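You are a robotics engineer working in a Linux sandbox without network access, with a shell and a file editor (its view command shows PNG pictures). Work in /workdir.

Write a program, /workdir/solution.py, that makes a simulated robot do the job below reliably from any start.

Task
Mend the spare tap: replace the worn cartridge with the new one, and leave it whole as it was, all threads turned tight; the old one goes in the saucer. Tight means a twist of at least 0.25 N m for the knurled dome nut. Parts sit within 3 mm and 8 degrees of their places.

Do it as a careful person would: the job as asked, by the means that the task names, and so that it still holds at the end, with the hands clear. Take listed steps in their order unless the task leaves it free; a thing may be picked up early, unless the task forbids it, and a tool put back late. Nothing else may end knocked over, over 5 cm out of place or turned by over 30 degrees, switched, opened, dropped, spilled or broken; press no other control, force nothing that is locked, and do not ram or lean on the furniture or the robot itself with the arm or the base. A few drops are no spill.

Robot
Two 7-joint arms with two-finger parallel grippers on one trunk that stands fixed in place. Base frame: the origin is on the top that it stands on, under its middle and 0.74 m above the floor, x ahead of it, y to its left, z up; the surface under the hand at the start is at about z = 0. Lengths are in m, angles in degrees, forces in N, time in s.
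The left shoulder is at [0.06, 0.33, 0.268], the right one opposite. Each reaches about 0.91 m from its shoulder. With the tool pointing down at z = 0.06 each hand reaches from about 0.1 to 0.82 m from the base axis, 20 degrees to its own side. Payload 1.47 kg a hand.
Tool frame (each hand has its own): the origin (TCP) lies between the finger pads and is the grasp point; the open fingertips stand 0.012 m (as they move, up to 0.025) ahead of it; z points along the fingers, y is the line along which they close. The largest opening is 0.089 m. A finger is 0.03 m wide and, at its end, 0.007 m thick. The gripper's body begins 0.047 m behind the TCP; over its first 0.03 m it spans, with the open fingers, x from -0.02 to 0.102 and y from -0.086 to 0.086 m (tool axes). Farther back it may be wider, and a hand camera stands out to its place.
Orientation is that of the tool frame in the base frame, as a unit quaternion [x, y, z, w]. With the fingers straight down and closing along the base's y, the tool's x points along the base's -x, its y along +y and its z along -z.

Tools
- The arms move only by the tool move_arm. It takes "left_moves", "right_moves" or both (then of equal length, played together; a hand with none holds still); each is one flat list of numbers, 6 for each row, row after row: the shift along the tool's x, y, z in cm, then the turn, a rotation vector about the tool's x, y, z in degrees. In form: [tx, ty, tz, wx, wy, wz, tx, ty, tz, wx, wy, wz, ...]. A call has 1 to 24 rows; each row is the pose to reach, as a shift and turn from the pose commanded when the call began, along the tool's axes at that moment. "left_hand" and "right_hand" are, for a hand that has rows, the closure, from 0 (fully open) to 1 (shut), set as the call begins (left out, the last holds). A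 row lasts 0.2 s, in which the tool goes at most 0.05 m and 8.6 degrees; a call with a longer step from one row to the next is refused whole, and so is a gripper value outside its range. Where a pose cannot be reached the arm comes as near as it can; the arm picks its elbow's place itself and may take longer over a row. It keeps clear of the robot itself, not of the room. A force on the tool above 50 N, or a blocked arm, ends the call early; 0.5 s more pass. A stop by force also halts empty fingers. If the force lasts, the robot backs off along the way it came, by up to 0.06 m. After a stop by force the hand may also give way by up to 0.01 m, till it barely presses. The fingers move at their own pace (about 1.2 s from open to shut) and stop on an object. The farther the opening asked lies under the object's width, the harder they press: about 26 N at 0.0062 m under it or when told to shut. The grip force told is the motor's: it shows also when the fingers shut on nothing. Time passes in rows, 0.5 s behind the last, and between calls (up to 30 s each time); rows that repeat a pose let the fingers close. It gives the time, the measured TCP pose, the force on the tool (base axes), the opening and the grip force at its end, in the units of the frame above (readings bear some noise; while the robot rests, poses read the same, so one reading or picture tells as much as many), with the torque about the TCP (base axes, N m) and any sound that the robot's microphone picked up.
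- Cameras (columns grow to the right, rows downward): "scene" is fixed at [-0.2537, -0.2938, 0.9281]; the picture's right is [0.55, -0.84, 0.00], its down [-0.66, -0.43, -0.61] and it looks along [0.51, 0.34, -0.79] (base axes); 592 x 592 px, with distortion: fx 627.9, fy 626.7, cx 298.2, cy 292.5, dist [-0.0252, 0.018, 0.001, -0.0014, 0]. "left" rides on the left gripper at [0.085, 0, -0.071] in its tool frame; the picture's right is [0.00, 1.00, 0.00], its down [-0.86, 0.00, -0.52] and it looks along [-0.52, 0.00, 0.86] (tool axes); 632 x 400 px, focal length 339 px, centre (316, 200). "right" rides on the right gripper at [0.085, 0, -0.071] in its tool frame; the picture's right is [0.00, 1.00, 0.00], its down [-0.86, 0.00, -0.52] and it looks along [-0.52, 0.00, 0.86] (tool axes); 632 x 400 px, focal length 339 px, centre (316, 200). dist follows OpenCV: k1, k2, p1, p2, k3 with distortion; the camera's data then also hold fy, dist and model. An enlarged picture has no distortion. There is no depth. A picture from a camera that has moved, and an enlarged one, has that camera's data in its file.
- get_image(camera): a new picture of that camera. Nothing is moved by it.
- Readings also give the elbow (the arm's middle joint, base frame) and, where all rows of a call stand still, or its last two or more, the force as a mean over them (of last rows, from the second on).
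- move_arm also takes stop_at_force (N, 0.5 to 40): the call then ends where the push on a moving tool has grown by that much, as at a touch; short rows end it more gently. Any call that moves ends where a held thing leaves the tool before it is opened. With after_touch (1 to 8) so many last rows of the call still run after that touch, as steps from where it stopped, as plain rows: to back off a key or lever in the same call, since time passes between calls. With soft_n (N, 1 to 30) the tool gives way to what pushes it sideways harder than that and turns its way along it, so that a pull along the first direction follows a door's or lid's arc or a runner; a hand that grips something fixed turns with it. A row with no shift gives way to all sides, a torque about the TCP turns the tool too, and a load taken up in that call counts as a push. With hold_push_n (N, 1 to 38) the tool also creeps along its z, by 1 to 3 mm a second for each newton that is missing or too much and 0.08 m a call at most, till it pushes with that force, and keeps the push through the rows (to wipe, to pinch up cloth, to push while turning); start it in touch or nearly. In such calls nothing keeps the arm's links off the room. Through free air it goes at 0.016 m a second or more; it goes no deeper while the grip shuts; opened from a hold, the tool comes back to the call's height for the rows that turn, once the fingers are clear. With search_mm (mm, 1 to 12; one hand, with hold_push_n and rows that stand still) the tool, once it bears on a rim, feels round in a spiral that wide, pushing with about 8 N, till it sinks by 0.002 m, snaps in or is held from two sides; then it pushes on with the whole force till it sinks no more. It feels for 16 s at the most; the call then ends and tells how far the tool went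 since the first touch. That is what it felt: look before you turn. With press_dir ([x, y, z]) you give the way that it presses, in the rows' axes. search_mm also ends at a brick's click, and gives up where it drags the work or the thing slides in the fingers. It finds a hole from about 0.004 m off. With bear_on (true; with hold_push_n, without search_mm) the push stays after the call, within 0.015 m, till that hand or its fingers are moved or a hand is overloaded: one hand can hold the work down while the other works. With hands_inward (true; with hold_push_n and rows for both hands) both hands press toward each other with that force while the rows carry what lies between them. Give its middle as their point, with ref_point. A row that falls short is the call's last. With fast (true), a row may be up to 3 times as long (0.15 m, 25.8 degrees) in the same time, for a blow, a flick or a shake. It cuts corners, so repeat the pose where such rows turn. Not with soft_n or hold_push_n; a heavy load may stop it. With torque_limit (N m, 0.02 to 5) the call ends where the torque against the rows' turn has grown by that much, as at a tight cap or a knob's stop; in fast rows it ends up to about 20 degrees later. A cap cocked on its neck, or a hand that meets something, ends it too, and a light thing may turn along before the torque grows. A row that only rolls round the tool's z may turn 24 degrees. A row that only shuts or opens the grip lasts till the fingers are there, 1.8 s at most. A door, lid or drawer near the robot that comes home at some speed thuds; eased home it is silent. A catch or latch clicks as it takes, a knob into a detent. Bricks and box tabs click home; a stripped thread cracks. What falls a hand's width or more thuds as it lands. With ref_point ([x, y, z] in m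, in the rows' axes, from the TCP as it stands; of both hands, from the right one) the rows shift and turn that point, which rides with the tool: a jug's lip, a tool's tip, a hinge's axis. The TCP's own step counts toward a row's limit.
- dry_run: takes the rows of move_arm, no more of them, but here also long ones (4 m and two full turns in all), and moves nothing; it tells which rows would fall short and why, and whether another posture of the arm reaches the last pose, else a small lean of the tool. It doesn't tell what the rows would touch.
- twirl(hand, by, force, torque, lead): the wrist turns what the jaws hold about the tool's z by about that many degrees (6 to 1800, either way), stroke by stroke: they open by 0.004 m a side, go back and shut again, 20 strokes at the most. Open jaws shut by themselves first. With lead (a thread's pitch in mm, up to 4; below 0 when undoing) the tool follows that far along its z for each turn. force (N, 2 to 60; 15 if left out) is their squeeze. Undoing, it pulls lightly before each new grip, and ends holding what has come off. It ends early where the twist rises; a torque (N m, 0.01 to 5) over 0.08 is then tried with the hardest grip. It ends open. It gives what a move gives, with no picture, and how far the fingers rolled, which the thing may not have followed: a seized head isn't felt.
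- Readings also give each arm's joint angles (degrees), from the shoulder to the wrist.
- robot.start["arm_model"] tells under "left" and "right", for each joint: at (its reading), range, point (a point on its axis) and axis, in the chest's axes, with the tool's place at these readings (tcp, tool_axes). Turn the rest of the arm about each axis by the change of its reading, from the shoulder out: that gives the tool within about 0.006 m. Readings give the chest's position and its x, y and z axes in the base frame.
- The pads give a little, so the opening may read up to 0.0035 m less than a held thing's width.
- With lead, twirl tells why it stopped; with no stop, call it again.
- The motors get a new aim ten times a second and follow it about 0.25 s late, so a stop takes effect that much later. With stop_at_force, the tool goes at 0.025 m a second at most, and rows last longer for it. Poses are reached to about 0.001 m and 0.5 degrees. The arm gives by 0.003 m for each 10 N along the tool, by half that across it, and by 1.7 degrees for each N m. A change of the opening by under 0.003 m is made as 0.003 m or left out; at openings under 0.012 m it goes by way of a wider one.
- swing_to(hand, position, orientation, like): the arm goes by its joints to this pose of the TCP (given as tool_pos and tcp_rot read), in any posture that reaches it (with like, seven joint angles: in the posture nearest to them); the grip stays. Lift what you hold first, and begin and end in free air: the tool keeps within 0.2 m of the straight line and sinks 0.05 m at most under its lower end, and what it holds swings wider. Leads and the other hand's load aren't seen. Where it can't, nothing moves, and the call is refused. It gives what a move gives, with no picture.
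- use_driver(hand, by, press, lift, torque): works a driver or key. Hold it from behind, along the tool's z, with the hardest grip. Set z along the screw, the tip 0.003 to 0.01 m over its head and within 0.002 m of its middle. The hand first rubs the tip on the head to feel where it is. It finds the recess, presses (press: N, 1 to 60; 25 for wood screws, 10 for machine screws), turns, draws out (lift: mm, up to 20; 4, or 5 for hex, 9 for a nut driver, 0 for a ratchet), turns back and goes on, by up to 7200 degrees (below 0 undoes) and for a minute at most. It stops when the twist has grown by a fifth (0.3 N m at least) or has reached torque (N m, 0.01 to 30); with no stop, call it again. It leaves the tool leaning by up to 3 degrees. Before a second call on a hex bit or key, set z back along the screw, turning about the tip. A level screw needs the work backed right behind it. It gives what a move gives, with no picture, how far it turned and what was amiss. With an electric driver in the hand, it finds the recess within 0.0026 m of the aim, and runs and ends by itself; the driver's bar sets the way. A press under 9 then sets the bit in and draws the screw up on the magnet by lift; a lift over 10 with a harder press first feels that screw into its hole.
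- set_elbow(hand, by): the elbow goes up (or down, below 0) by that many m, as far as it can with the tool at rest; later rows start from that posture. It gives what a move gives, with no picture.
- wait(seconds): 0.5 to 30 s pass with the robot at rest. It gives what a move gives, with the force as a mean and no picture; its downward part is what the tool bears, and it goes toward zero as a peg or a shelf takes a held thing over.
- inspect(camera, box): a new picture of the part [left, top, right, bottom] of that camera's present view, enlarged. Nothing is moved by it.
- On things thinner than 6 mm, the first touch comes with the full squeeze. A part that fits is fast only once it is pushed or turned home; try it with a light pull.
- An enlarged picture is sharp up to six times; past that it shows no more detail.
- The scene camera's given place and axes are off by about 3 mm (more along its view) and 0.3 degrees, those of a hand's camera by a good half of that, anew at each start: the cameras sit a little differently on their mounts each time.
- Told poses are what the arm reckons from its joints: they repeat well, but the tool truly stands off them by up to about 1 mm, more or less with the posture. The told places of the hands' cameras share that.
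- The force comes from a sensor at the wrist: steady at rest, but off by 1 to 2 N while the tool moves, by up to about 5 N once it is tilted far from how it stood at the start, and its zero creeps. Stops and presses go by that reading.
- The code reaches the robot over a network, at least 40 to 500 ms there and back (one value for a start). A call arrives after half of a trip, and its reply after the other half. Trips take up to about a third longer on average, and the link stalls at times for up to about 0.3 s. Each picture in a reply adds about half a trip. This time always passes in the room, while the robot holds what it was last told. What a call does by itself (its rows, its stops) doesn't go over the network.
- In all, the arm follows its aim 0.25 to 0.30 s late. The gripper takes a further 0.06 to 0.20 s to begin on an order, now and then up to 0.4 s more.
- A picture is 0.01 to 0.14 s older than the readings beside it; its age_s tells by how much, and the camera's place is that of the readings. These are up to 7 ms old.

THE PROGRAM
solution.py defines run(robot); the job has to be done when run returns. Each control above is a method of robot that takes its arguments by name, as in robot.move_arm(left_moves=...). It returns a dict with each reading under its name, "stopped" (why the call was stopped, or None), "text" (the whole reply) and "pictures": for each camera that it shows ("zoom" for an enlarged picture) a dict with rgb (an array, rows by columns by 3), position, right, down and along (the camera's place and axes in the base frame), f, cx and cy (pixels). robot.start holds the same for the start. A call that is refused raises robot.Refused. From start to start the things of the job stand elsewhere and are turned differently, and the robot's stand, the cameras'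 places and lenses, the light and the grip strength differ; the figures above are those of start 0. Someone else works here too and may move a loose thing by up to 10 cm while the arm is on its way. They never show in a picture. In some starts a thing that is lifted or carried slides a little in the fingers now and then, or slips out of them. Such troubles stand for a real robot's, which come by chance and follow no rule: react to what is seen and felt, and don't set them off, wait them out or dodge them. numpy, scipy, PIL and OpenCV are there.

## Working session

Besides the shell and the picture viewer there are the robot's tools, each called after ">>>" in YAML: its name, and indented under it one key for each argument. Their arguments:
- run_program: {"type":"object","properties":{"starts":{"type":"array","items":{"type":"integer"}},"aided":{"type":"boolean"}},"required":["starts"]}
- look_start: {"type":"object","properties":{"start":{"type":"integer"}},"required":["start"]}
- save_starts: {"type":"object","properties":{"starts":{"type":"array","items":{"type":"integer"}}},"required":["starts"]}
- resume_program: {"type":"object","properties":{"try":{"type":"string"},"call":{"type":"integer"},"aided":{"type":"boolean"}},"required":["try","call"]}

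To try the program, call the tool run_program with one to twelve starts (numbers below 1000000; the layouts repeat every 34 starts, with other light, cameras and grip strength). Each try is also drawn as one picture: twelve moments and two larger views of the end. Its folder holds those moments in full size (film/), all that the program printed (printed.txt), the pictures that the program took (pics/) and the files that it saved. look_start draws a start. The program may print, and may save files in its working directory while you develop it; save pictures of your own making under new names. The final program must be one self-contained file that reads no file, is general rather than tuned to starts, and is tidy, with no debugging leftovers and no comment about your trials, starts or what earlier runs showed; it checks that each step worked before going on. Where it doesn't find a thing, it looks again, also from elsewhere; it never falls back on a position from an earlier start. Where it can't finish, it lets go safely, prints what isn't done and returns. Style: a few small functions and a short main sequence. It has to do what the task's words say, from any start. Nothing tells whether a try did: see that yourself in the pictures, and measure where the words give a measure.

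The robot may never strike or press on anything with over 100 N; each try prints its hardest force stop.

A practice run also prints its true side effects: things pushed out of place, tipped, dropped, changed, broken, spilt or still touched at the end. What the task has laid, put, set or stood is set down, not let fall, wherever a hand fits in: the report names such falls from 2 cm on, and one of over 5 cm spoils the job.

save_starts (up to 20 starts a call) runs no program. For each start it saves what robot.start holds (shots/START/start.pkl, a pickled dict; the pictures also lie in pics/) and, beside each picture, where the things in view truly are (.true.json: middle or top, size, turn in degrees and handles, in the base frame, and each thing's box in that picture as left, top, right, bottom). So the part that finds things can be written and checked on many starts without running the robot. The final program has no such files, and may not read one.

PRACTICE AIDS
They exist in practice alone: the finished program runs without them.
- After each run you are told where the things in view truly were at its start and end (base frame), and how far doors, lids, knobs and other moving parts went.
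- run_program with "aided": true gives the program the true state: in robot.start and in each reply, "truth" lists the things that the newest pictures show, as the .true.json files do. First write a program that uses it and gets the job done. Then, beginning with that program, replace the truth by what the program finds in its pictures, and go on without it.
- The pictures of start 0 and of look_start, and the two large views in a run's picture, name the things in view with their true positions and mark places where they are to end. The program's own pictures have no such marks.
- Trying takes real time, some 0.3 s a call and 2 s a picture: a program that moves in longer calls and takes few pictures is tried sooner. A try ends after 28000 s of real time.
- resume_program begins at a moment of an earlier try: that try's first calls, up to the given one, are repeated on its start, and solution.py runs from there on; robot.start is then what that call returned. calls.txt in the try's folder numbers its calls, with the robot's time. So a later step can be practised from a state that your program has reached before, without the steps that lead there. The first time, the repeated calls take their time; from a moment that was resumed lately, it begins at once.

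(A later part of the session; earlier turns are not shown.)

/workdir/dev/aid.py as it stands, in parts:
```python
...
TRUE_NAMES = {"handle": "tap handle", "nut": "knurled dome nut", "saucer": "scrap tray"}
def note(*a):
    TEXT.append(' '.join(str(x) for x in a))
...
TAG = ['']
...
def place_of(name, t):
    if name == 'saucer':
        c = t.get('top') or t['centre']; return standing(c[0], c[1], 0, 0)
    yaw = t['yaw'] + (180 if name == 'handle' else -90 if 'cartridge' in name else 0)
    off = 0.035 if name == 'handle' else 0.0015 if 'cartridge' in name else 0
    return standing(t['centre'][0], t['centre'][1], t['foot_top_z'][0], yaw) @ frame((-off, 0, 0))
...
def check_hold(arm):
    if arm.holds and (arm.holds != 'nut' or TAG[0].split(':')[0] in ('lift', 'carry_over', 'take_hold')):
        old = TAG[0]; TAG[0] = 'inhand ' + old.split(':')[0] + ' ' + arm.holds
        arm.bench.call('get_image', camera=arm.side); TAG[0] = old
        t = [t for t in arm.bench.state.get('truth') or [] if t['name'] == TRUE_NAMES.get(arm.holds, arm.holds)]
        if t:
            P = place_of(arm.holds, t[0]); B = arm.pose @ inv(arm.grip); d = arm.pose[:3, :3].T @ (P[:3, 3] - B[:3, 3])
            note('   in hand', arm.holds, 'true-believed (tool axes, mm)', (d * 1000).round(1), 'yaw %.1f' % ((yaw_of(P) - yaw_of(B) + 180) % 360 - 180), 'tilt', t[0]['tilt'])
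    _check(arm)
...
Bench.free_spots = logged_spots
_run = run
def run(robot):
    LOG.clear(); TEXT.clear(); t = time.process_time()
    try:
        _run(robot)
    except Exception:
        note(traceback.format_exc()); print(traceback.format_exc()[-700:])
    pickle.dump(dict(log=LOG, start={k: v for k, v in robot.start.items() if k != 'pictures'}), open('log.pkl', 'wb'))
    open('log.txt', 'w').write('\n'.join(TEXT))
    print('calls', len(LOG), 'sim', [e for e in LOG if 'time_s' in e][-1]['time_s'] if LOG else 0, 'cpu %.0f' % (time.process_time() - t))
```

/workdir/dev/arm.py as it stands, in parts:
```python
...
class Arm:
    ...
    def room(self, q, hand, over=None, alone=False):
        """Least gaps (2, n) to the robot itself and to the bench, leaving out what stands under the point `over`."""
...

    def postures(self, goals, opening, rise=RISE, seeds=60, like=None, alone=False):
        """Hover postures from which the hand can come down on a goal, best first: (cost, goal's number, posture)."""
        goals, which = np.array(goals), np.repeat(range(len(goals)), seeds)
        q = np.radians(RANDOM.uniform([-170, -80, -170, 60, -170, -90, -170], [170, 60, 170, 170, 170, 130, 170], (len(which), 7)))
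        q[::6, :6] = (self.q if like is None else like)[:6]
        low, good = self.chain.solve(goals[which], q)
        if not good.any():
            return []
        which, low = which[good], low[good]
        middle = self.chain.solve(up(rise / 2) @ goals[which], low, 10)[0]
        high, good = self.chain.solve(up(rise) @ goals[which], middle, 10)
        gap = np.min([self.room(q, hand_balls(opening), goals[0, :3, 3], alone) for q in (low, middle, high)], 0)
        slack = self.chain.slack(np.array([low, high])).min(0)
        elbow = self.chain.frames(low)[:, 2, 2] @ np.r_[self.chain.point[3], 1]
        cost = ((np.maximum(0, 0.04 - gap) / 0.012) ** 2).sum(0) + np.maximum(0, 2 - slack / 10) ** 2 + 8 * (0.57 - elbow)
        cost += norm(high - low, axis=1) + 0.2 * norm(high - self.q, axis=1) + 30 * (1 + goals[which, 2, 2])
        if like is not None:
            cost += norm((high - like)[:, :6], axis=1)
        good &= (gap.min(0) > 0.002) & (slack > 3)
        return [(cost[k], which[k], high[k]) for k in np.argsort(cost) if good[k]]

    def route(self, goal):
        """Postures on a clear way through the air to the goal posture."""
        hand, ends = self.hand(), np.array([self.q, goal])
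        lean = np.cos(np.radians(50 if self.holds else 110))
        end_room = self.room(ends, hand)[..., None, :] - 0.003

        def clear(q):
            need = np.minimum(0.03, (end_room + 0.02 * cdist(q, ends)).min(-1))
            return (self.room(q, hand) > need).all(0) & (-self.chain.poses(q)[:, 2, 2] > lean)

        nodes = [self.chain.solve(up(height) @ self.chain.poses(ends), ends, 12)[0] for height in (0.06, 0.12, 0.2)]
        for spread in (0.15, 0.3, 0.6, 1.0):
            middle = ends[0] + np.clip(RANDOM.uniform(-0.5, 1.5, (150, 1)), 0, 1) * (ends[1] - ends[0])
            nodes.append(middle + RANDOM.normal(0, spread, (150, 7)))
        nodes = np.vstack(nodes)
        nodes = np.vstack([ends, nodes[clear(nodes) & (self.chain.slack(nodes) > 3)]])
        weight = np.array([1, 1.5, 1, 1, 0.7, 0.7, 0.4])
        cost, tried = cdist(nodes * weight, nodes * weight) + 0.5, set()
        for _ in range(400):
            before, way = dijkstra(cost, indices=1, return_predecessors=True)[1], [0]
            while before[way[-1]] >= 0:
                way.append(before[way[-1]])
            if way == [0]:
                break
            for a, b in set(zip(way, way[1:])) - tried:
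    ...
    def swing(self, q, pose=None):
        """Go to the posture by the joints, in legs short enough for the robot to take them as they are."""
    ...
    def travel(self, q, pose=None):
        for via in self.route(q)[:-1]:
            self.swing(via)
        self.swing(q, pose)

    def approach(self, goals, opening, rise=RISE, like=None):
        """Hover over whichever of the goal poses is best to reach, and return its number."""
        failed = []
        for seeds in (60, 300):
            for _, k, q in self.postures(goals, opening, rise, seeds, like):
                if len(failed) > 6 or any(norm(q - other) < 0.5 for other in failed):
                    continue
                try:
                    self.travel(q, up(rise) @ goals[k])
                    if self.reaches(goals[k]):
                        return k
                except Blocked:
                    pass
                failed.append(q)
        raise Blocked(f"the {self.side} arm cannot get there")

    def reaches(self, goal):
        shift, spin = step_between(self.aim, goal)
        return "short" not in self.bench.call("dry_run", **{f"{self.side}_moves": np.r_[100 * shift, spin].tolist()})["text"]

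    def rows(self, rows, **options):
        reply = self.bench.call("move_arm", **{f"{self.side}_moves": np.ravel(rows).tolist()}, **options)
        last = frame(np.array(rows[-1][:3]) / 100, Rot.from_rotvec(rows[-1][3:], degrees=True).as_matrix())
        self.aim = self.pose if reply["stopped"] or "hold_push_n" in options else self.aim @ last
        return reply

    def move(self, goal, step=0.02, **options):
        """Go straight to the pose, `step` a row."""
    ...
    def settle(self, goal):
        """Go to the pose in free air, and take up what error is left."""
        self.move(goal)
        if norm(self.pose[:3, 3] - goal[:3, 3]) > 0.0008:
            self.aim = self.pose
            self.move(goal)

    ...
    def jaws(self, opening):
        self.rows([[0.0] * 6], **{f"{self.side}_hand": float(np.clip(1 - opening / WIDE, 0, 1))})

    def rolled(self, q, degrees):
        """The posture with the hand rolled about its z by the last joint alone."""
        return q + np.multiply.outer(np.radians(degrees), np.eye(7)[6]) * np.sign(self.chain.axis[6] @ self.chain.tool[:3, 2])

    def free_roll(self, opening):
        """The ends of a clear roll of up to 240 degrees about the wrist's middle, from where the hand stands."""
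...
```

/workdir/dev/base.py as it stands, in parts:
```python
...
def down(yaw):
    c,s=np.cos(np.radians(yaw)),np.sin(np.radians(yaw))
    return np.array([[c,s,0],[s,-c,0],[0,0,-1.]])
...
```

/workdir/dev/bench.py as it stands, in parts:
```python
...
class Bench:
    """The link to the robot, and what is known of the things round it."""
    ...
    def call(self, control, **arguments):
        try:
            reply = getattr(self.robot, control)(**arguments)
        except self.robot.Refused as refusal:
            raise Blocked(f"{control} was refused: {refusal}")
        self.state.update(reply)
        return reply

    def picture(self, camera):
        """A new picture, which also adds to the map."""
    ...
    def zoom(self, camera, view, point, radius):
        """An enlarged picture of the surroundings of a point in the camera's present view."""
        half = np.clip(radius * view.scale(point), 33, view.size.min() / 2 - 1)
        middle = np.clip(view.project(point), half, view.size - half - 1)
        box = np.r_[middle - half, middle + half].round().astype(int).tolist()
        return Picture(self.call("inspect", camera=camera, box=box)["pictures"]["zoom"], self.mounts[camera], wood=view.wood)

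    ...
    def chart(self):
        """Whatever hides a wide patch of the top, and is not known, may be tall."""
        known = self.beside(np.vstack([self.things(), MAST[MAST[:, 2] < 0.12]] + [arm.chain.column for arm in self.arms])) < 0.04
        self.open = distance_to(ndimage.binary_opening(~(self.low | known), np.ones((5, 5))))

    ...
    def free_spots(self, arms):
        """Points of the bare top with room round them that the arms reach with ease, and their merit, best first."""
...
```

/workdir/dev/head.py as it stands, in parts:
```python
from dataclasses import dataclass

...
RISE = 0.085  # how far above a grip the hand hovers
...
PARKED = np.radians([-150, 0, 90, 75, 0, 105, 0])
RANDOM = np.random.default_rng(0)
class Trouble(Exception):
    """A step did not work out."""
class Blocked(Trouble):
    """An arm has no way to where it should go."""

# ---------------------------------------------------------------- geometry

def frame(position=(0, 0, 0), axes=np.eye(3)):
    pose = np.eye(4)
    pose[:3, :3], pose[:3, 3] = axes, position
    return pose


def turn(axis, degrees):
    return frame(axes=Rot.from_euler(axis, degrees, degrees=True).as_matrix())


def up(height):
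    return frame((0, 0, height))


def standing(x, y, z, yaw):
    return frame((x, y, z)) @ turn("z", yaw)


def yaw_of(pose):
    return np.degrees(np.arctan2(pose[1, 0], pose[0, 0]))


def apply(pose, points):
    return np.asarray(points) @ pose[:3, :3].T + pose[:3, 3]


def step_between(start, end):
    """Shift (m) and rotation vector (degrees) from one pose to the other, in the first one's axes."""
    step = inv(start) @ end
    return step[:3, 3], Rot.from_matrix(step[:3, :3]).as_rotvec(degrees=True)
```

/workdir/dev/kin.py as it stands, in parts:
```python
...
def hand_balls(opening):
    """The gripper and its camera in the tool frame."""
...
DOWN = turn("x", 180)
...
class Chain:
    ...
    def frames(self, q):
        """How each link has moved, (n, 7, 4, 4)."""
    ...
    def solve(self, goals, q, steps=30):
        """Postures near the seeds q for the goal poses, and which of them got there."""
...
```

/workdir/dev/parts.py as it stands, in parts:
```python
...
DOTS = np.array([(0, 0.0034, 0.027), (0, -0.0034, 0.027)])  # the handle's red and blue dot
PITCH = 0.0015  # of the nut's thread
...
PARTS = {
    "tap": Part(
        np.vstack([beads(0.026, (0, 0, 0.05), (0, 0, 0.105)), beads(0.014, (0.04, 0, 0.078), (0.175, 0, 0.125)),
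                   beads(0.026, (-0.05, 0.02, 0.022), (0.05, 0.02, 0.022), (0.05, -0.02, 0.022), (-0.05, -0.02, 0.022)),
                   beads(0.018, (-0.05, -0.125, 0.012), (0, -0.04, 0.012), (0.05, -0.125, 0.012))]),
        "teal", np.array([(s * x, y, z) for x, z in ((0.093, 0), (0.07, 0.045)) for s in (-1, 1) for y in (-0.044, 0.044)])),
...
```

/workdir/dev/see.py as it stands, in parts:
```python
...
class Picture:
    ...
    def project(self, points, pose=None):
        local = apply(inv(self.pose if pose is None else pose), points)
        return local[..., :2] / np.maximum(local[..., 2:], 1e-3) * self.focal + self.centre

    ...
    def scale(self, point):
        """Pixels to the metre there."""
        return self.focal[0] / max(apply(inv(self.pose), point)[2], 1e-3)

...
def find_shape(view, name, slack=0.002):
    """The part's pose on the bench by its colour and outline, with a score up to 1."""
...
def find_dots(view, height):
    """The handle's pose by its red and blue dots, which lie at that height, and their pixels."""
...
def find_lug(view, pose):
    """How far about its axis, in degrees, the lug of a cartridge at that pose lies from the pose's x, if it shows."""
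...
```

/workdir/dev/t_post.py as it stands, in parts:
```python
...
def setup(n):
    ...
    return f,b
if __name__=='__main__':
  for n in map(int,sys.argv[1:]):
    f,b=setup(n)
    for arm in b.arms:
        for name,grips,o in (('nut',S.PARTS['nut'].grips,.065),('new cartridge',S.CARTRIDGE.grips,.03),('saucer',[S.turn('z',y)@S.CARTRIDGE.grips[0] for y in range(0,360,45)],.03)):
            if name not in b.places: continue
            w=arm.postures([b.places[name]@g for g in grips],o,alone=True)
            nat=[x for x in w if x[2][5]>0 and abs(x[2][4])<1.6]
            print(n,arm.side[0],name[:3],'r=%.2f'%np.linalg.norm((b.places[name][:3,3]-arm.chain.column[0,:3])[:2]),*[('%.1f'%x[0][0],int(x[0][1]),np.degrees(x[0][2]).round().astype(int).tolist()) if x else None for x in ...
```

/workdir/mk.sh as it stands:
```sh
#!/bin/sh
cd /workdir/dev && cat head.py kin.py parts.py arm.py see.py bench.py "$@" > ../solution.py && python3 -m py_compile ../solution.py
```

```bash
cd /workdir/dev && python3 - <<'E'
s=open('arm.py').read()
a=s.index("    def postures(self"); b=s.index("    def route(self")
s=s[:a]+'''    def postures(self, goals, opening, rise=RISE, seeds=20, like=None, alone=False):
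        """For each goal pose, the best hover posture from which the hand can come down on it, and its cost."""
        goals = np.repeat(goals, seeds, 0)
        q = np.radians(RANDOM.uniform([-20, -60, -70, 90, -30, 30, -170], [20, 30, 70, 165, 30, 100, 170], (len(goals), 7)))
        dx, dy, _ = (goals[:, :3, 3] - self.chain.point[1]).T
        q[:, 0] += np.arctan2(dy, dx) * self.chain.axis[0, 2] - q[:, 2]
        q[::4, :6] = (self.q if like is None else like)[:6]
        low, good = self.chain.solve(goals, q)
        middle = self.chain.solve(up(rise / 2) @ goals, low, 10)[0]
        high, reached = self.chain.solve(up(rise) @ goals, middle, 10)
        gap = np.min([self.room(q, hand_balls(opening), goals[0, :3, 3], alone) for q in (low, middle, high)], 0)
        slack = self.chain.slack(np.array([low, high])).min(0)
        elbow = self.chain.frames(low)[:, 2, 2] @ np.r_[self.chain.point[3], 1]
        cost = ((np.maximum(0, 0.04 - gap) / 0.012) ** 2).sum(0) + np.maximum(0, 2 - slack / 10) ** 2 + 8 * (0.57 - elbow)
        cost += norm(high - low, axis=1) + 0.2 * norm(high - self.q, axis=1) + 30 * (1 + goals[:, 2, 2]) + abs(high[:, [2, 4]]).sum(1)
        if like is not None:
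            cost += norm((high - like)[:, :6], axis=1)
        good &= reached & (gap.min(0) > 0.002) & (slack > 3) & (high[:, 5] > 0) & (abs(high[:, [2, 4]]) < 1.7).all(1)
        cost[~good] = np.inf
        best = cost.reshape(-1, seeds).argmin(1) + np.arange(0, len(goals), seeds)
        return high[best], cost[best]

'''+s[b:]
a=s.index("        nodes = [self.chain.solve(up(height)"); b=s.index("        nodes = np.vstack(nodes)")
s=s[:a]+'''        nodes = [self.chain.solve(up(height) @ self.chain.poses(ends), ends, 12)[0] for height in (0.06, 0.12, 0.2)]
        for spread in (0.05, 0.1, 0.2):
            between = ends[0] + RANDOM.uniform(-0.3, 1.3, (120, 1)).clip(0, 1) * (ends[1] - ends[0])
            poses = self.chain.poses(between)
            poses[:, :3, 3] += RANDOM.normal((0, 0, 0.08), spread, (120, 3))
            nodes.append(self.chain.solve(poses, between + RANDOM.normal(0, 2 * spread, (120, 7)), 12)[0])
'''+s[b:]
a=s.index("    def approach(self"); b=s.index("    def reaches(self")
s=s[:a]+'''    def approach(self, goals, opening, rise=RISE, like=None):
        """Hover over whichever of the goal poses is best to reach, and return its number."""
        for seeds in (20, 80):
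            hovers, costs = self.postures(goals, opening, rise, seeds, like)
            for k in np.argsort(costs)[:min(3, np.isfinite(costs).sum())]:
                with suppress(Blocked):
                    self.travel(hovers[k], up(rise) @ goals[k])
                    if self.reaches(goals[k]):
                        return k
        raise Blocked(f"the {self.side} arm cannot get there")

'''+s[b:]
open('arm.py','w').write(s)
s=open('head.py').read()
s=s.replace("from dataclasses","from contextlib import suppress\nfrom dataclasses")
open('head.py','w').write(s)
E
cat > job.py <<'E'
# ---------------------------------------------------------------- looking round

def look_down(arm, x, y):
    """Hold the hand's camera over a point of the bench, looking straight down."""
    arm.approach([standing(x, y, 0.52, 180) @ DOWN @ turn("y", 31) @ frame((-0.085, 0, 0.071))], arm["opening"], rise=0)


def measure(bench, camera, view, name):
    """Find the part in the view and measure it in an enlarged picture; its pose, or None."""
    old = bench.places.get(name)
    if name == "handle":
        height = old[2, 3] + DOTS[0, 2]
        rough = find_dots(view, height)[0]
        middle = apply(old if rough is None else rough, DOTS).mean(0)
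        return find_dots(bench.zoom(camera, view, middle, 0.025), height)[0]
    pose, score = find_shape(view, name)
    if score < 0.35:
        return None
    if name in ("tap", "saucer"):
        return pose
    close = bench.zoom(camera, view, apply(pose, (0, 0, 0.025)), 0.04)
    fine, score = find_shape(close, name, 0.0005)
    pose = fine if score > 0.3 else pose
    if name == "nut":
        return pose @ turn("z", yaw_of(old))
    yaw = find_lug(close, pose)
    if yaw is None:
        dx, dy = pose[:2, 3] - view.pose[:2, 3]
        unmoved = old is not None and norm(old[:2, 3] - pose[:2, 3]) < 0.008
        yaw = yaw_of(old) if unmoved else np.degrees(np.arctan2(dy, dx))
    return pose @ turn("z", yaw)


def survey(bench):
    """Find the tap, the saucer and the new cartridge, from further places if need be."""
    wanted = ("tap", "saucer", "new cartridge")
    for x, y in ((0.2, 0.18), (0.27, 0.42), (0.12, 0.12)):
        for arm in sorted(bench.arms, key=lambda arm: abs(arm.pose[1, 3])):
            arm.jaws(0.015)
            with suppress(Blocked):
                look_down(arm, x, y if arm.side == "left" else -y)
        views = {camera: bench.picture(camera) for camera in ("left", "right", "scene")}
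        for name in wanted:
            for camera in sorted(views, key=lambda camera: (camera == "scene") - find_shape(views[camera], name)[1]):
                pose = measure(bench, camera, views[camera], name)
                if pose is not None and name == "tap":
                    height = PARTS["handle"].seat[2, 3] + DOTS[0, 2]
                    pose = find_dots(bench.zoom(camera, views[camera], apply(pose, (0, 0, height)), 0.04), height)[0]
                if pose is not None:
                    bench.places[name] = pose
                    break
        if all(name in bench.places for name in wanted):
            set_tap(bench, bench.places["tap"])
            return bench.chart()
    raise Trouble("not found: " + ", ".join(name for name in wanted if name not in bench.places))


def set_tap(bench, handle):
    bench.places["tap"] = handle @ inv(PARTS["handle"].seat)
    for name in ("handle", "nut", "worn cartridge"):
        bench.places[name] = seat_of(bench, name)


def seat_of(bench, name):
    return bench.places["tap"] @ PARTS[name].seat


def turned(place):
    return [place @ turn("z", yaw) for yaw in range(0, 360, 45)]


def effort(arm, name, places):
    """For each grip on the part, the cost of the best posture at one of the places."""
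    part = PARTS[name]
    goals = [place @ grip for grip in part.grips for place in places]
    return arm.postures(goals, part.width + 0.018, seeds=12, alone=True)[1].reshape(len(part.grips), -1).min(1)


def choose_arm(bench):
    """The arm that has most room at the tap and the new cartridge."""
    def cost(arm):
        nut, new = (effort(arm, name, [bench.places[name]]).min() for name in ("nut", "new cartridge"))
        return 2 * nut + min(new, 15) + min(effort(arm, "worn cartridge", turned(bench.places["saucer"])[::2]).min(), 6)

    return min(bench.arms, key=cost)


def make_way(arm):
    """Park the other arm."""
    for other in arm.bench.arms:
        if other is not arm and norm(other.pose[:3, 3] - other.chain.poses(PARKED[None])[0, :3, 3]) > 0.02:
            other.travel(PARKED)


def calibrate(arm):
    """Look at the handle's dots with the wrist rolled several ways: this tells how the camera sits, and where the tap is."""
    bench, handle = arm.bench, arm.bench.places["handle"]
    arm.jaws(0.065)
    arm.approach([handle @ grip for grip in PARTS["handle"].grips], 0.065)
    arm.at_tap, hover, sights = arm.q, arm.aim, []
    for roll in (*np.linspace(*arm.free_roll(0.065), 3), None):
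        if roll is None:
            arm.swing(arm.at_tap, hover)
            arm.move(up(-0.055) @ hover, stop_at_force=8)
        else:
            arm.swing(arm.rolled(arm.at_tap, roll), hover @ turn("z", roll))
        close = bench.zoom(arm.side, bench.picture(arm.side), apply(handle, DOTS).mean(0), 0.015)
        pixels = find_dots(close, apply(handle, DOTS)[0, 2])[1]
        if pixels is not None:
            sights.append((close, pixels))
    arm.move(hover)
    if len(sights) < 2:
        raise Trouble("the handle's dots were not seen")

    def poses(v):
        return frame(v[:3], Rot.from_rotvec(v[3:6]).as_matrix()), handle @ standing(*v[6:])

    def errors(v):
        mount, place = poses(v)
        off = [(view.project(apply(place, DOTS), view.told @ mount) - pixels) / view.scale(place[:3, 3]) for view, pixels in sights]
        return np.r_[np.ravel(off) / 0.0001, v / [0.002, 0.002, 0.002, 0.003, 0.003, 0.003, 1, 1, 0.0007, 99]]

    bench.mounts[arm.side], handle = poses(least_squares(errors, np.zeros(10), x_scale="jac").x)
    set_tap(bench, handle)


# ---------------------------------------------------------------- handling

def on_bench(place):
    return place[2, 3] < 0.05


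def take_hold(arm, name, targets=None):
    """Hover over the part, see where it stands now, and shut the jaws on it with a grip that also serves at a target."""
    bench, part = arm.bench, PARTS[name]
    opening = part.width + 0.018
    arm.jaws(opening)
    for _ in range(5):
        place = planned = bench.places[name]
        costs = effort(arm, name, [place]) + (np.minimum(effort(arm, name, targets), 50) if targets else 0)
        grips = [grip for grip, cost in zip(part.grips, costs) if cost <= costs.min() + 1.5]
        grip = grips[arm.approach([place @ grip for grip in grips], opening, like=None if on_bench(place) else arm.at_tap)]
        if on_bench(place):
            place = measure(bench, arm.side, bench.picture(arm.side), name)
            if place is None:
                raise Lost(name)
            bench.places[name] = place
        shift, spin = step_between(planned, place)
        if norm(shift) < 0.012 and norm(spin) < 15:
            break
    else:
        raise Trouble(f"the {name} was never found twice in one place")
    arm.move(up(0.05) @ place @ grip)
    if arm.move(place @ grip, stop_at_force=8)["stopped"]:
        raise Trouble(f"the fingers met something on the way down to the {name}")
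    arm.jaws(0)
    arm.holds, arm.grip = name, inv(bench.places.pop(name)) @ arm.pose
    check_hold(arm)


def check_hold(arm):
    if abs(arm["opening"] - PARTS[arm.holds].width) > 0.003:
        name, arm.holds = arm.holds, None
        raise Lost(name)


def lift(arm):
    """Draw the part straight up, slowly at first."""
    start = arm.pose
    stopped = arm.move(up(0.03) @ start, step=0.004, stop_at_force=20)["stopped"]
    check_hold(arm)
    if stopped:
        raise Trouble(f"the {arm.holds} does not come up")
    arm.move(up(RISE) @ start)
    check_hold(arm)


def carry_over(arm, places, like=None):
    """Bring the held part over one of the places, and return that one."""
    try:
        return places[arm.approach([place @ arm.grip for place in places], PARTS[arm.holds].width + 0.018, like=like)]
    finally:
        check_hold(arm)


def feel_down(arm, place, start, force=3):
    """Lower the held part toward the place till it touches; how far above the place it then is."""
    goal = place @ arm.grip
    touched = (arm.move(up(start) @ goal, stop_at_force=6)["stopped"]
               or arm.move(up(-0.006) @ goal, step=0.0015, stop_at_force=force)["stopped"])
    check_hold(arm)
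    return arm.pose[2, 3] - goal[2, 3] if touched else -np.inf


def let_go(arm, place):
    name, arm.holds = arm.holds, None
    arm.bench.places[name] = place
    arm.jaws(PARTS[name].width + 0.018)
    arm.move(up(RISE) @ arm.pose)


def set_down(arm, place):
    """Lower the part that hovers over the place, and let go if it meets the surface there."""
    if not -0.02 < feel_down(arm, place, 0.008) < 0.025:
        arm.move(up(RISE) @ place @ arm.grip)
        return False
    let_go(arm, place)
    return True


def put_aside(arm, arms=None):
    """Stand the held part on a free spot of the bench."""
    choices = []
    for _, (spot, merit) in zip(range(8), arm.bench.free_spots(arms or [arm])):
        places = turned(frame(spot))
        costs = arm.postures([place @ arm.grip for place in places], PARTS[arm.holds].width + 0.018, seeds=8)[1]
        choices.append((costs.min() - 40 * merit, places))
    for _, places in sorted(choices, key=lambda choice: choice[0]):
        with suppress(Blocked):
            if set_down(arm, carry_over(arm, places)):
                return
    raise Trouble(f"there is no free spot for the {arm.holds}")


def insert(arm, mouth, within):
    """Lower the held part into its seat; where it catches on the mouth, feel round for the way in."""
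    seat = carry_over(arm, [seat_of(arm.bench, arm.holds)], arm.at_tap)
    height = feel_down(arm, seat, mouth + 0.006)
    if height > within:
        arm.rows([[0.0] * 6] * 3, hold_push_n=10, search_mm=4, press_dir=(-arm.pose[2, :3]).tolist())
        height = arm.pose[2, 3] - (seat @ arm.grip)[2, 3]
    if not -0.004 < height < within:
        arm.move(up(RISE) @ seat @ arm.grip, step=0.005)
        raise Trouble(f"the {arm.holds} does not go in")
    return seat


def feel_axis(arm):
    """Jaws that are shut on the nut draw the tool onto the tap's axis, along the line on which they close."""
    tap, across = arm.bench.places["tap"], arm.pose[:2, 1]
    tap[:2, 3] += 0.5 * across * (across @ (arm.pose[:2, 3] - tap[:2, 3]))


def wind_back(arm, way, height):
    """Open, roll back, and shut on the nut again at that height; how far the hand can then roll that way."""
    opening = PARTS["nut"].width + 0.014
    arm.jaws(opening)
    low, high = arm.free_roll(opening)
    arm.roll(high if way < 0 else low)
    arm.settle(standing(*arm.bench.places["tap"][:2, 3], height, yaw_of(arm.aim)) @ DOWN)
    arm.jaws(0)
    check_hold(arm)
    feel_axis(arm)
    return way * (high - low)


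def comes_off(arm):
    """Try the nut with a light pull."""
    start, before = arm.aim, arm["wrist_force"][2]
    arm.move(up(0.004) @ start, step=0.002)
    if arm["wrist_force"][2] > before - 5:
        return True
    arm.move(start)
    return False


# ---------------------------------------------------------------- the steps

def take_off_handle(arm):
    if not on_bench(arm.bench.places["handle"]):
        take_hold(arm, "handle")
        lift(arm)
        put_aside(arm)


def take_off_nut(arm):
    if on_bench(arm.bench.places["nut"]):
        return
    take_hold(arm, "nut")
    height, turned = arm.aim[2, 3], 0
    while turned < 2.5 * 360 or not comes_off(arm):
        if turned > 8 * 360:
            raise Trouble("the nut does not come undone")
        stroke = wind_back(arm, -1, height + PITCH * turned / 360)
        arm.roll(stroke, sink=PITCH * stroke / 360)
        feel_axis(arm)
        turned -= stroke
    lift(arm)
    put_aside(arm)


def scrap_worn(main):
    bench, name = main.bench, "worn cartridge"
    arm = min(bench.arms, key=lambda arm: 10 * (arm is not main) + (
        effort(arm, name, [bench.places[name]]) + effort(arm, name, turned(bench.places["saucer"]))).min())
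    make_way(arm)
    take_hold(arm, name, turned(bench.places["saucer"]))
    lift(arm)
    for _ in range(4):
        planned = bench.places["saucer"]
        place = carry_over(arm, turned(planned @ up(0.004)))
        seen = measure(bench, arm.side, bench.picture(arm.side), "saucer")
        if seen is None:
            raise Lost("saucer")
        bench.places["saucer"] = seen
        if norm(seen[:2, 3] - planned[:2, 3]) < 0.012 and set_down(arm, place):
            return make_way(main)
    raise Trouble("the worn cartridge could not be set in the saucer")


def fit_new(arm):
    take_hold(arm, "new cartridge", [seat_of(arm.bench, "new cartridge")])
    lift(arm)
    let_go(arm, insert(arm, 0.029, 0.003))


def screw_on_nut(arm):
    take_hold(arm, "nut")
    lift(arm)
    seat = carry_over(arm, turned(seat_of(arm.bench, "nut")), arm.at_tap)
    feel_down(arm, seat, 0.028)
    done = 0
    while done < 8 * 360:
        stroke = wind_back(arm, 1, arm.pose[2, 3])
        done += stroke
        if arm.roll(stroke, hold_push_n=4, torque_limit=0.2)["stopped"]:
            break
    else:
        raise Trouble("the nut does not come tight")
    for _ in range(4):
        arm.roll(3, step=1)
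    let_go(arm, seat)


def fit_handle(arm):
    take_hold(arm, "handle", [seat_of(arm.bench, "handle")])
    lift(arm)
    seat = insert(arm, 0.018, 0.004)
    grip = arm.grip
    let_go(arm, seat)
    arm.jaws(0)
    arm.move(up(0.034) @ seat @ grip, stop_at_force=6)
    arm.move(up(0.022) @ seat @ grip, step=0.002, stop_at_force=4)
    arm.rows([[0.0] * 6] * 8, hold_push_n=26)
    arm.move(up(RISE) @ seat @ grip)


def clear_hands(bench):
    for arm in bench.arms:
        if arm.holds:
            arm.move(up(0.04) @ arm.pose, stop_at_force=20)
            put_aside(arm)
        elif arm.pose[2, 3] < 0.24:
            arm.jaws(max(arm["opening"] + 0.01, 0.03))
            arm.move(up(0.06) @ arm.pose)


def attempt(step, arm):
    for tries_left in (3, 2, 1, 0):
        try:
            return step(arm)
        except Trouble as trouble:
            print(f"{step.__name__}: {trouble!r}")
            if not tries_left:
                raise
            clear_hands(arm.bench)
            if isinstance(trouble, Lost):
                search(arm, trouble.args[0])


def run(robot):
    bench = Bench(robot)
    survey(bench)
    arm = choose_arm(bench)
    make_way(arm)
    calibrate(arm)
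    for step in (take_off_handle, take_off_nut, scrap_worn, fit_new, screw_on_nut, fit_handle):
        attempt(step, arm)
    arm.move(up(0.08) @ arm.aim)
    bench.picture(arm.side)


E
python3 - <<'E'
s=open('head.py').read()
s=s.replace('''# ---------------------------------------------------------------- geometry''','''class Lost(Trouble):
    """The part of that name is not where it should be."""


# ---------------------------------------------------------------- geometry''')
open('head.py','w').write(s)
s=open('aid.py').read()
s=s.replace("_run = run\n",'''if 'search' not in globals():
    def search(arm, name):
        bench = arm.bench; TAG[0] = 'lost ' + name; got = None
        bench.call('wait', seconds=1)
        for cam in ('scene', arm.side, 'far'):
            if cam == 'far':
                cam = arm.side
                with suppress(Blocked): look_down(arm, 0.2, 0.05)
            bench.picture(cam)
            for t in bench.state.get('truth') or []:
                if t['name'] == TRUE_NAMES.get(name, name): got = t
        note('LOST', name, got); print('LOST', name, got)
        if got is None or got.get('tilt', 0) > 8: raise RuntimeError('lost')
        bench.places[name] = place_of(name, got)
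_run = run
''')
s=s.replace("(arm.holds != 'nut' or TAG[0].split(':')[0] in ('lift', 'carry_over', 'take_hold'))","TAG[0].split(':')[0] in ('lift', 'carry_over', 'take_hold')")
s=s.replace("print(traceback.format_exc()[-700:])","print(traceback.format_exc()[-200:])")
open('aid.py','w').write(s)
s=open('t_post.py').read()
a=s.index("if __name__")
s=s[:a]+'''if __name__=='__main__':
  for n in map(int,sys.argv[1:]):
    f,b=setup(n); t=time.time()
    if 'new cartridge' not in b.places: continue
    arm=S.choose_arm(b); print(n,arm.side,'%.1fs'%(time.time()-t),end=' ')
    for a in b.arms:
        print('|',a.side[0],'nut %.1f'%S.effort(a,'nut',[b.places['nut']]).min(),end=' ')
        for name,t in (('new cartridge',[S.seat_of(b,'new cartridge')]),('worn cartridge',S.turned(b.places['saucer']))):
            c=S.effort(a,name,[b.places[name]]); d=S.effort(a,name,t); k=(c+d).argmin(); print(name[:4],'g%d %.1f+%.1f'%(k,c[k],d[k]),end=' ')
    print()
'''
open('t_post.py','w').write(s)
E
cd /workdir && ./mk.sh job.py aid.py && python3 dev/t_post.py $(seq 0 33)
```

```text
0 left 0.9s | r nut 8.2 new  g2 1.5+7.3 worn g6 11.1+5.4 | l nut 7.0 new  g2 1.4+8.4 worn g1 7.6+1.8 
1 left 0.9s | r nut 8.3 new  g2 1.0+7.5 worn g2 7.5+4.6 | l nut 7.2 new  g2 6.7+9.7 worn g1 8.1+2.2 
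2 right 0.9s | r nut 7.8 new  g2 9.6+5.2 worn g2 5.3+2.6 | l nut 9.2 new  g2 8.9+7.0 worn g2 7.0+1.9 
4 left 0.9s | r nut 8.3 new  g2 11.3+7.4 worn g6 11.1+5.2 | l nut 6.9 new  g2 10.2+8.4 worn g1 7.7+2.0 
5 left 0.9s | r nut 8.3 new  g2 4.1+7.4 worn g9 11.8+4.8 | l nut 6.9 new  g2 3.0+8.3 worn g1 7.7+1.8 
6 left 0.9s | r nut 8.1 new  g2 2.3+7.3 worn g9 11.7+5.1 | l nut 7.1 new  g2 1.1+8.2 worn g1 7.6+1.8 
7 left 0.8s | r nut 8.3 new  g6 16.0+11.1 worn g6 11.1+5.1 | l nut 7.1 new  g6 16.3+12.2 worn g1 7.7+1.8 
8 left 0.9s | r nut 8.1 new  g2 1.6+5.0 worn g2 5.2+5.4 | l nut 7.1 new  g2 3.8+6.7 worn g1 5.8+1.7 
9 left 0.9s | r nut 6.4 new  g1 4.9+9.8 worn g9 13.1+5.0 | l nut 5.9 new  g1 2.1+7.5 worn g1 7.4+1.8 
10 left 0.9s | r nut 8.3 new  g2 4.3+7.6 worn g2 7.3+2.7 | l nut 6.8 new  g1 1.3+7.6 worn g1 7.6+1.5 
11 left 0.9s | r nut 8.1 new  g2 11.3+7.5 worn g9 11.7+5.4 | l nut 6.7 new  g2 9.7+8.2 worn g1 7.6+1.8 
12 left 0.9s | r nut 8.3 new  g1 3.3+9.2 worn g6 11.1+5.1 | l nut 6.9 new  g1 3.1+7.6 worn g1 7.6+1.8 
14 left 0.9s | r nut 7.9 new  g2 1.0+5.1 worn g2 5.3+5.5 | l nut 6.8 new  g1 1.0+5.8 worn g1 5.9+1.8 
15 right 0.9s | r nut 9.3 new  g1 1.3+7.5 worn g1 7.7+2.4 | l nut 9.8 new  g1 1.0+8.0 worn g9 13.3+4.9 
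16 left 0.9s | r nut 8.3 new  g1 3.9+8.9 worn g9 11.7+4.8 | l nut 7.1 new  g1 1.1+7.6 worn g1 7.7+1.9 
17 left 0.9s | r nut 8.3 new  g1 2.4+9.0 worn g6 11.1+6.2 | l nut 6.8 new  g1 1.1+7.8 worn g1 7.6+2.2 
18 right 0.9s | r nut 10.8 new  g1 1.6+11.9 worn g0 inf+inf | l nut 16.4 new  g5 4.1+13.0 worn g5 13.3+8.2 
19 right 0.8s | r nut 7.6 new  g1 7.8+7.1 worn g2 5.3+1.5 | l nut 9.4 new  g2 1.6+7.2 worn g2 7.3+1.8 
20 right 0.9s | r nut 7.7 new  g2 6.1+5.2 worn g2 5.2+2.6 | l nut 9.2 new  g2 6.8+7.0 worn g2 7.0+1.8 
21 left 0.9s | r nut 8.2 new  g2 1.3+7.3 worn g9 11.7+4.8 | l nut 6.9 new  g1 0.9+7.8 worn g1 7.7+2.0 
22 left 0.9s | r nut 8.4 new  g1 2.5+8.9 worn g6 11.1+5.2 | l nut 6.8 new  g1 2.4+7.6 worn g1 7.6+1.9 
23 left 0.9s | r nut 7.8 new  g2 1.9+5.0 worn g6 8.4+5.9 | l nut 6.9 new  g2 2.3+6.5 worn g1 5.9+1.8 
24 left 1.0s | r nut 8.2 new  g1 4.9+9.1 worn g2 7.3+4.0 | l nut 6.9 new  g1 3.4+7.6 worn g1 7.6+1.6 
25 left 0.9s | r nut 8.2 new  g9 7.8+11.7 worn g2 7.4+1.8 | l nut 6.8 new  g1 2.3+8.1 worn g1 7.6+1.6 
26 right 0.9s | r nut 7.6 new  g2 2.9+5.2 worn g2 5.4+2.7 | l nut 9.2 new  g0 inf+inf worn g2 6.9+1.9 
27 right 0.9s | r nut 7.7 new  g9 4.3+9.0 worn g2 5.4+1.6 | l nut 9.1 new  g1 1.2+7.4 worn g2 7.0+1.8 
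28 left 0.9s | r nut 8.2 new  g2 0.8+7.4 worn g6 11.2+5.5 | l nut 6.8 new  g2 1.1+8.2 worn g1 7.7+1.7 
29 left 1.0s | r nut 8.2 new  g2 2.9+7.3 worn g9 11.7+4.9 | l nut 6.8 new  g1 0.7+7.7 worn g1 7.6+1.9 
30 left 0.9s | r nut 8.3 new  g2 1.5+7.4 worn g6 11.1+6.0 | l nut 7.0 new  g1 1.2+7.8 worn g1 7.6+1.8 
31 right 1.0s | r nut 10.7 new  g2 4.9+7.9 worn g0 inf+inf | l nut 17.4 new  g0 inf+inf worn g5 13.1+7.4 
32 left 1.0s | r nut 8.5 new  g0 inf+inf worn g2 7.3+1.9 | l nut 6.9 new  g1 10.0+7.6 worn g1 7.7+1.5 
33 left 1.0s | r nut 8.2 new  g2 2.4+7.3 worn g6 11.1+6.0 | l nut 6.9 new  g2 1.1+8.2 worn g1 7.7+2.7 
```

>>> run_program:
  starts: [136,137,172,177]
  aided: true

```text
start 136: the program ran to its end; ended at 477 s after 244 calls; force stops 0; side effects: none; picture: runs/017_start136/film.png
truly, at the start (base frame, m): new cartridge middle [0.238, -0.064, 0.033], turned 96.0 degrees; knurled dome nut middle [0.17, 0.08, 0.128], turned -90.0 degrees; tap handle middle [0.17, 0.115, 0.165], turned -90.0 degrees; scrap tray top [0.19, -0.21, 0.004], turned -90.0 degrees; leaflet middle [0.439, 0.171, 0.133], turned -95.0 degrees
truly, at the end (base frame, m): knurled dome nut middle [0.17, 0.08, 0.128], turned -16.0 degrees; tap handle middle [0.169, 0.115, 0.165], turned -88.0 degrees; worn cartridge middle [0.188, -0.207, 0.037], turned -90.0 degrees; scrap tray top [0.19, -0.21, 0.004], turned -90.0 degrees; leaflet middle [0.458, 0.166, 0.133], turned -100.0 degrees; saucer middle [0.19, -0.21, 0.012], turned -90.0 degrees
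inner: Lost('handle')
LOST handle {'name': 'tap handle', 'centre': [0.34, 0.46, 0.021], 'size': [0.112, 0.042, 0.042], 'yaw': 91.0, 'tilt': 0, 'foot_top_z': [0.0, 0.042]}
calls 244 sim 476.2 cpu 24

start 137: the program ran to its end; ended at 480 s after 233 calls; force stops 0; side effects: tap handle is still touched; picture: runs/017_start137/film.png
truly, at the start (base frame, m): new cartridge middle [0.048, 0.129, 0.033], turned 2.0 degrees; knurled dome nut middle [0.17, 0.08, 0.128], turned -90.0 degrees; tap handle middle [0.17, 0.115, 0.165], turned -90.0 degrees; scrap tray top [0.166, -0.138, 0.004], turned 97.0 degrees; leaflet middle [0.437, 0.176, 0.133], turned -81.0 degrees
truly, at the end (base frame, m): new cartridge middle [0.168, 0.08, 0.129], turned -90.0 degrees; knurled dome nut middle [0.17, 0.08, 0.128], turned 42.0 degrees; tap handle middle [0.371, 0.464, 0.106], turned 90.0 degrees; worn cartridge middle [0.164, -0.14, 0.037], turned -90.0 degrees; scrap tray top [0.166, -0.138, 0.004], turned 97.0 degrees; leaflet middle [0.437, 0.176, 0.133], turned -81.0 degrees
inner: Blocked('the left arm cannot get there')
inner: Lost('new cartridge')
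LOST new cartridge {'name': 'new cartridge', 'centre': [0.062, 0.218, 0.033], 'size': [0.035, 0.038, 0.065], 'yaw': 4.0, 'tilt': 0, 'foot_top_z': [0.0, 0.065]}
inner: Blocked('the left arm cannot get there')
inner: Blocked('the left arm cannot get there')
inner: Blocked('the left arm cannot get there')
inner: Blocked('the left arm cannot get there')
^^^^^^^^^^^^^^^^^^^^^^^^^^^^^^^^^^^^^^^^^^^^^^
  File "solution.py", line 341, in approach
    raise Blocked(f"the {self.side} arm cannot get there")
<run_path>.Blocked: the left arm cannot get there

calls 233 sim 474.3 cpu 84

start 172: the program ran to its end; ended at 306 s after 199 calls; force stops 0; side effects: none; picture: runs/017_start172/film.png
truly, at the start (base frame, m): new cartridge middle [0.075, -0.079, 0.033], turned 18.0 degrees; knurled dome nut middle [0.17, 0.18, 0.128], turned -90.0 degrees; tap handle middle [0.17, 0.215, 0.165], turned -90.0 degrees; scrap tray top [0.19, -0.11, 0.004], turned -90.0 degrees; leaflet middle [0.421, 0.204, 0.133], turned -85.0 degrees
truly, at the end (base frame, m): new cartridge middle [0.257, 0.093, 0.019], turned -146.0 degrees; knurled dome nut middle [0.001, 0.171, 0.015], turned -7.0 degrees; tap handle middle [0.404, -0.155, 0.021], turned 135.0 degrees; worn cartridge middle [0.191, -0.109, 0.037], turned 135.0 degrees; scrap tray top [0.19, -0.11, 0.004], turned -90.0 degrees; leaflet middle [0.421, 0.204, 0.133], turned -85.0 degrees; saucer middle [0.19, -0.11, 0.012], turned -90.0 degrees
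inner: Blocked('the right arm cannot get there')
inner: Trouble('the new cartridge does not go in')
inner: Lost('new cartridge')
LOST new cartridge {'name': 'new cartridge', 'centre': [0.247, 0.03, 0.033], 'size': [0.035, 0.038, 0.065], 'yaw': -135.0, 'tilt': 0, 'foot_top_z': [0.0, 0.065]}
inner: Lost('new cartridge')
LOST new cartridge {'name': 'new cartridge', 'centre': [0.257, 0.093, 0.019], 'size': [0.035, 0.038, 0.065], 'yaw': -146.0, 'tilt': 90, 'foot_top_z': [-0.006, 0.044]}
solution.py", line 1088, in search
    if got is None or got.get('tilt', 0) > 8: raise RuntimeError('lost')
                                              ^^^^^^^^^^^^^^^^^^^^^^^^^^
RuntimeError: lost

calls 199 sim 305.5 cpu 33

start 177: the program ran to its end; ended at 388 s after 245 calls; force stops 0; side effects: none; picture: runs/017_start177/film.png
truly, at the start (base frame, m): new cartridge middle [0.111, -0.04, 0.033], turned 46.0 degrees; knurled dome nut middle [0.17, 0.08, 0.128], turned -90.0 degrees; tap handle middle [0.17, 0.115, 0.165], turned -90.0 degrees; leaflet middle [0.481, 0.131, 0.133], turned -96.0 degrees
truly, at the end (base frame, m): knurled dome nut middle [0.17, 0.08, 0.128], turned -25.0 degrees; tap handle middle [0.17, 0.115, 0.165], turned -90.0 degrees; worn cartridge middle [0.185, -0.21, 0.037], turned -89.0 degrees; scrap tray top [0.19, -0.21, 0.004], turned -90.0 degrees; leaflet middle [0.481, 0.131, 0.133], turned -96.0 degrees; saucer middle [0.19, -0.21, 0.012], turned -90.0 degrees
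inner: Lost('handle')
LOST handle {'name': 'tap handle', 'centre': [0.329, 0.423, 0.021], 'size': [0.112, 0.042, 0.042], 'yaw': 48.0, 'tilt': 0, 'foot_top_z': [0.0, 0.042]}
inner: Lost('new cartridge')
LOST new cartridge {'name': 'new cartridge', 'centre': [0.111, -0.04, 0.033], 'size': [0.035, 0.038, 0.065], 'yaw': 46.0, 'tilt': 0, 'foot_top_z': [0.0, 0.065]}
calls 245 sim 388.0 cpu 14
```

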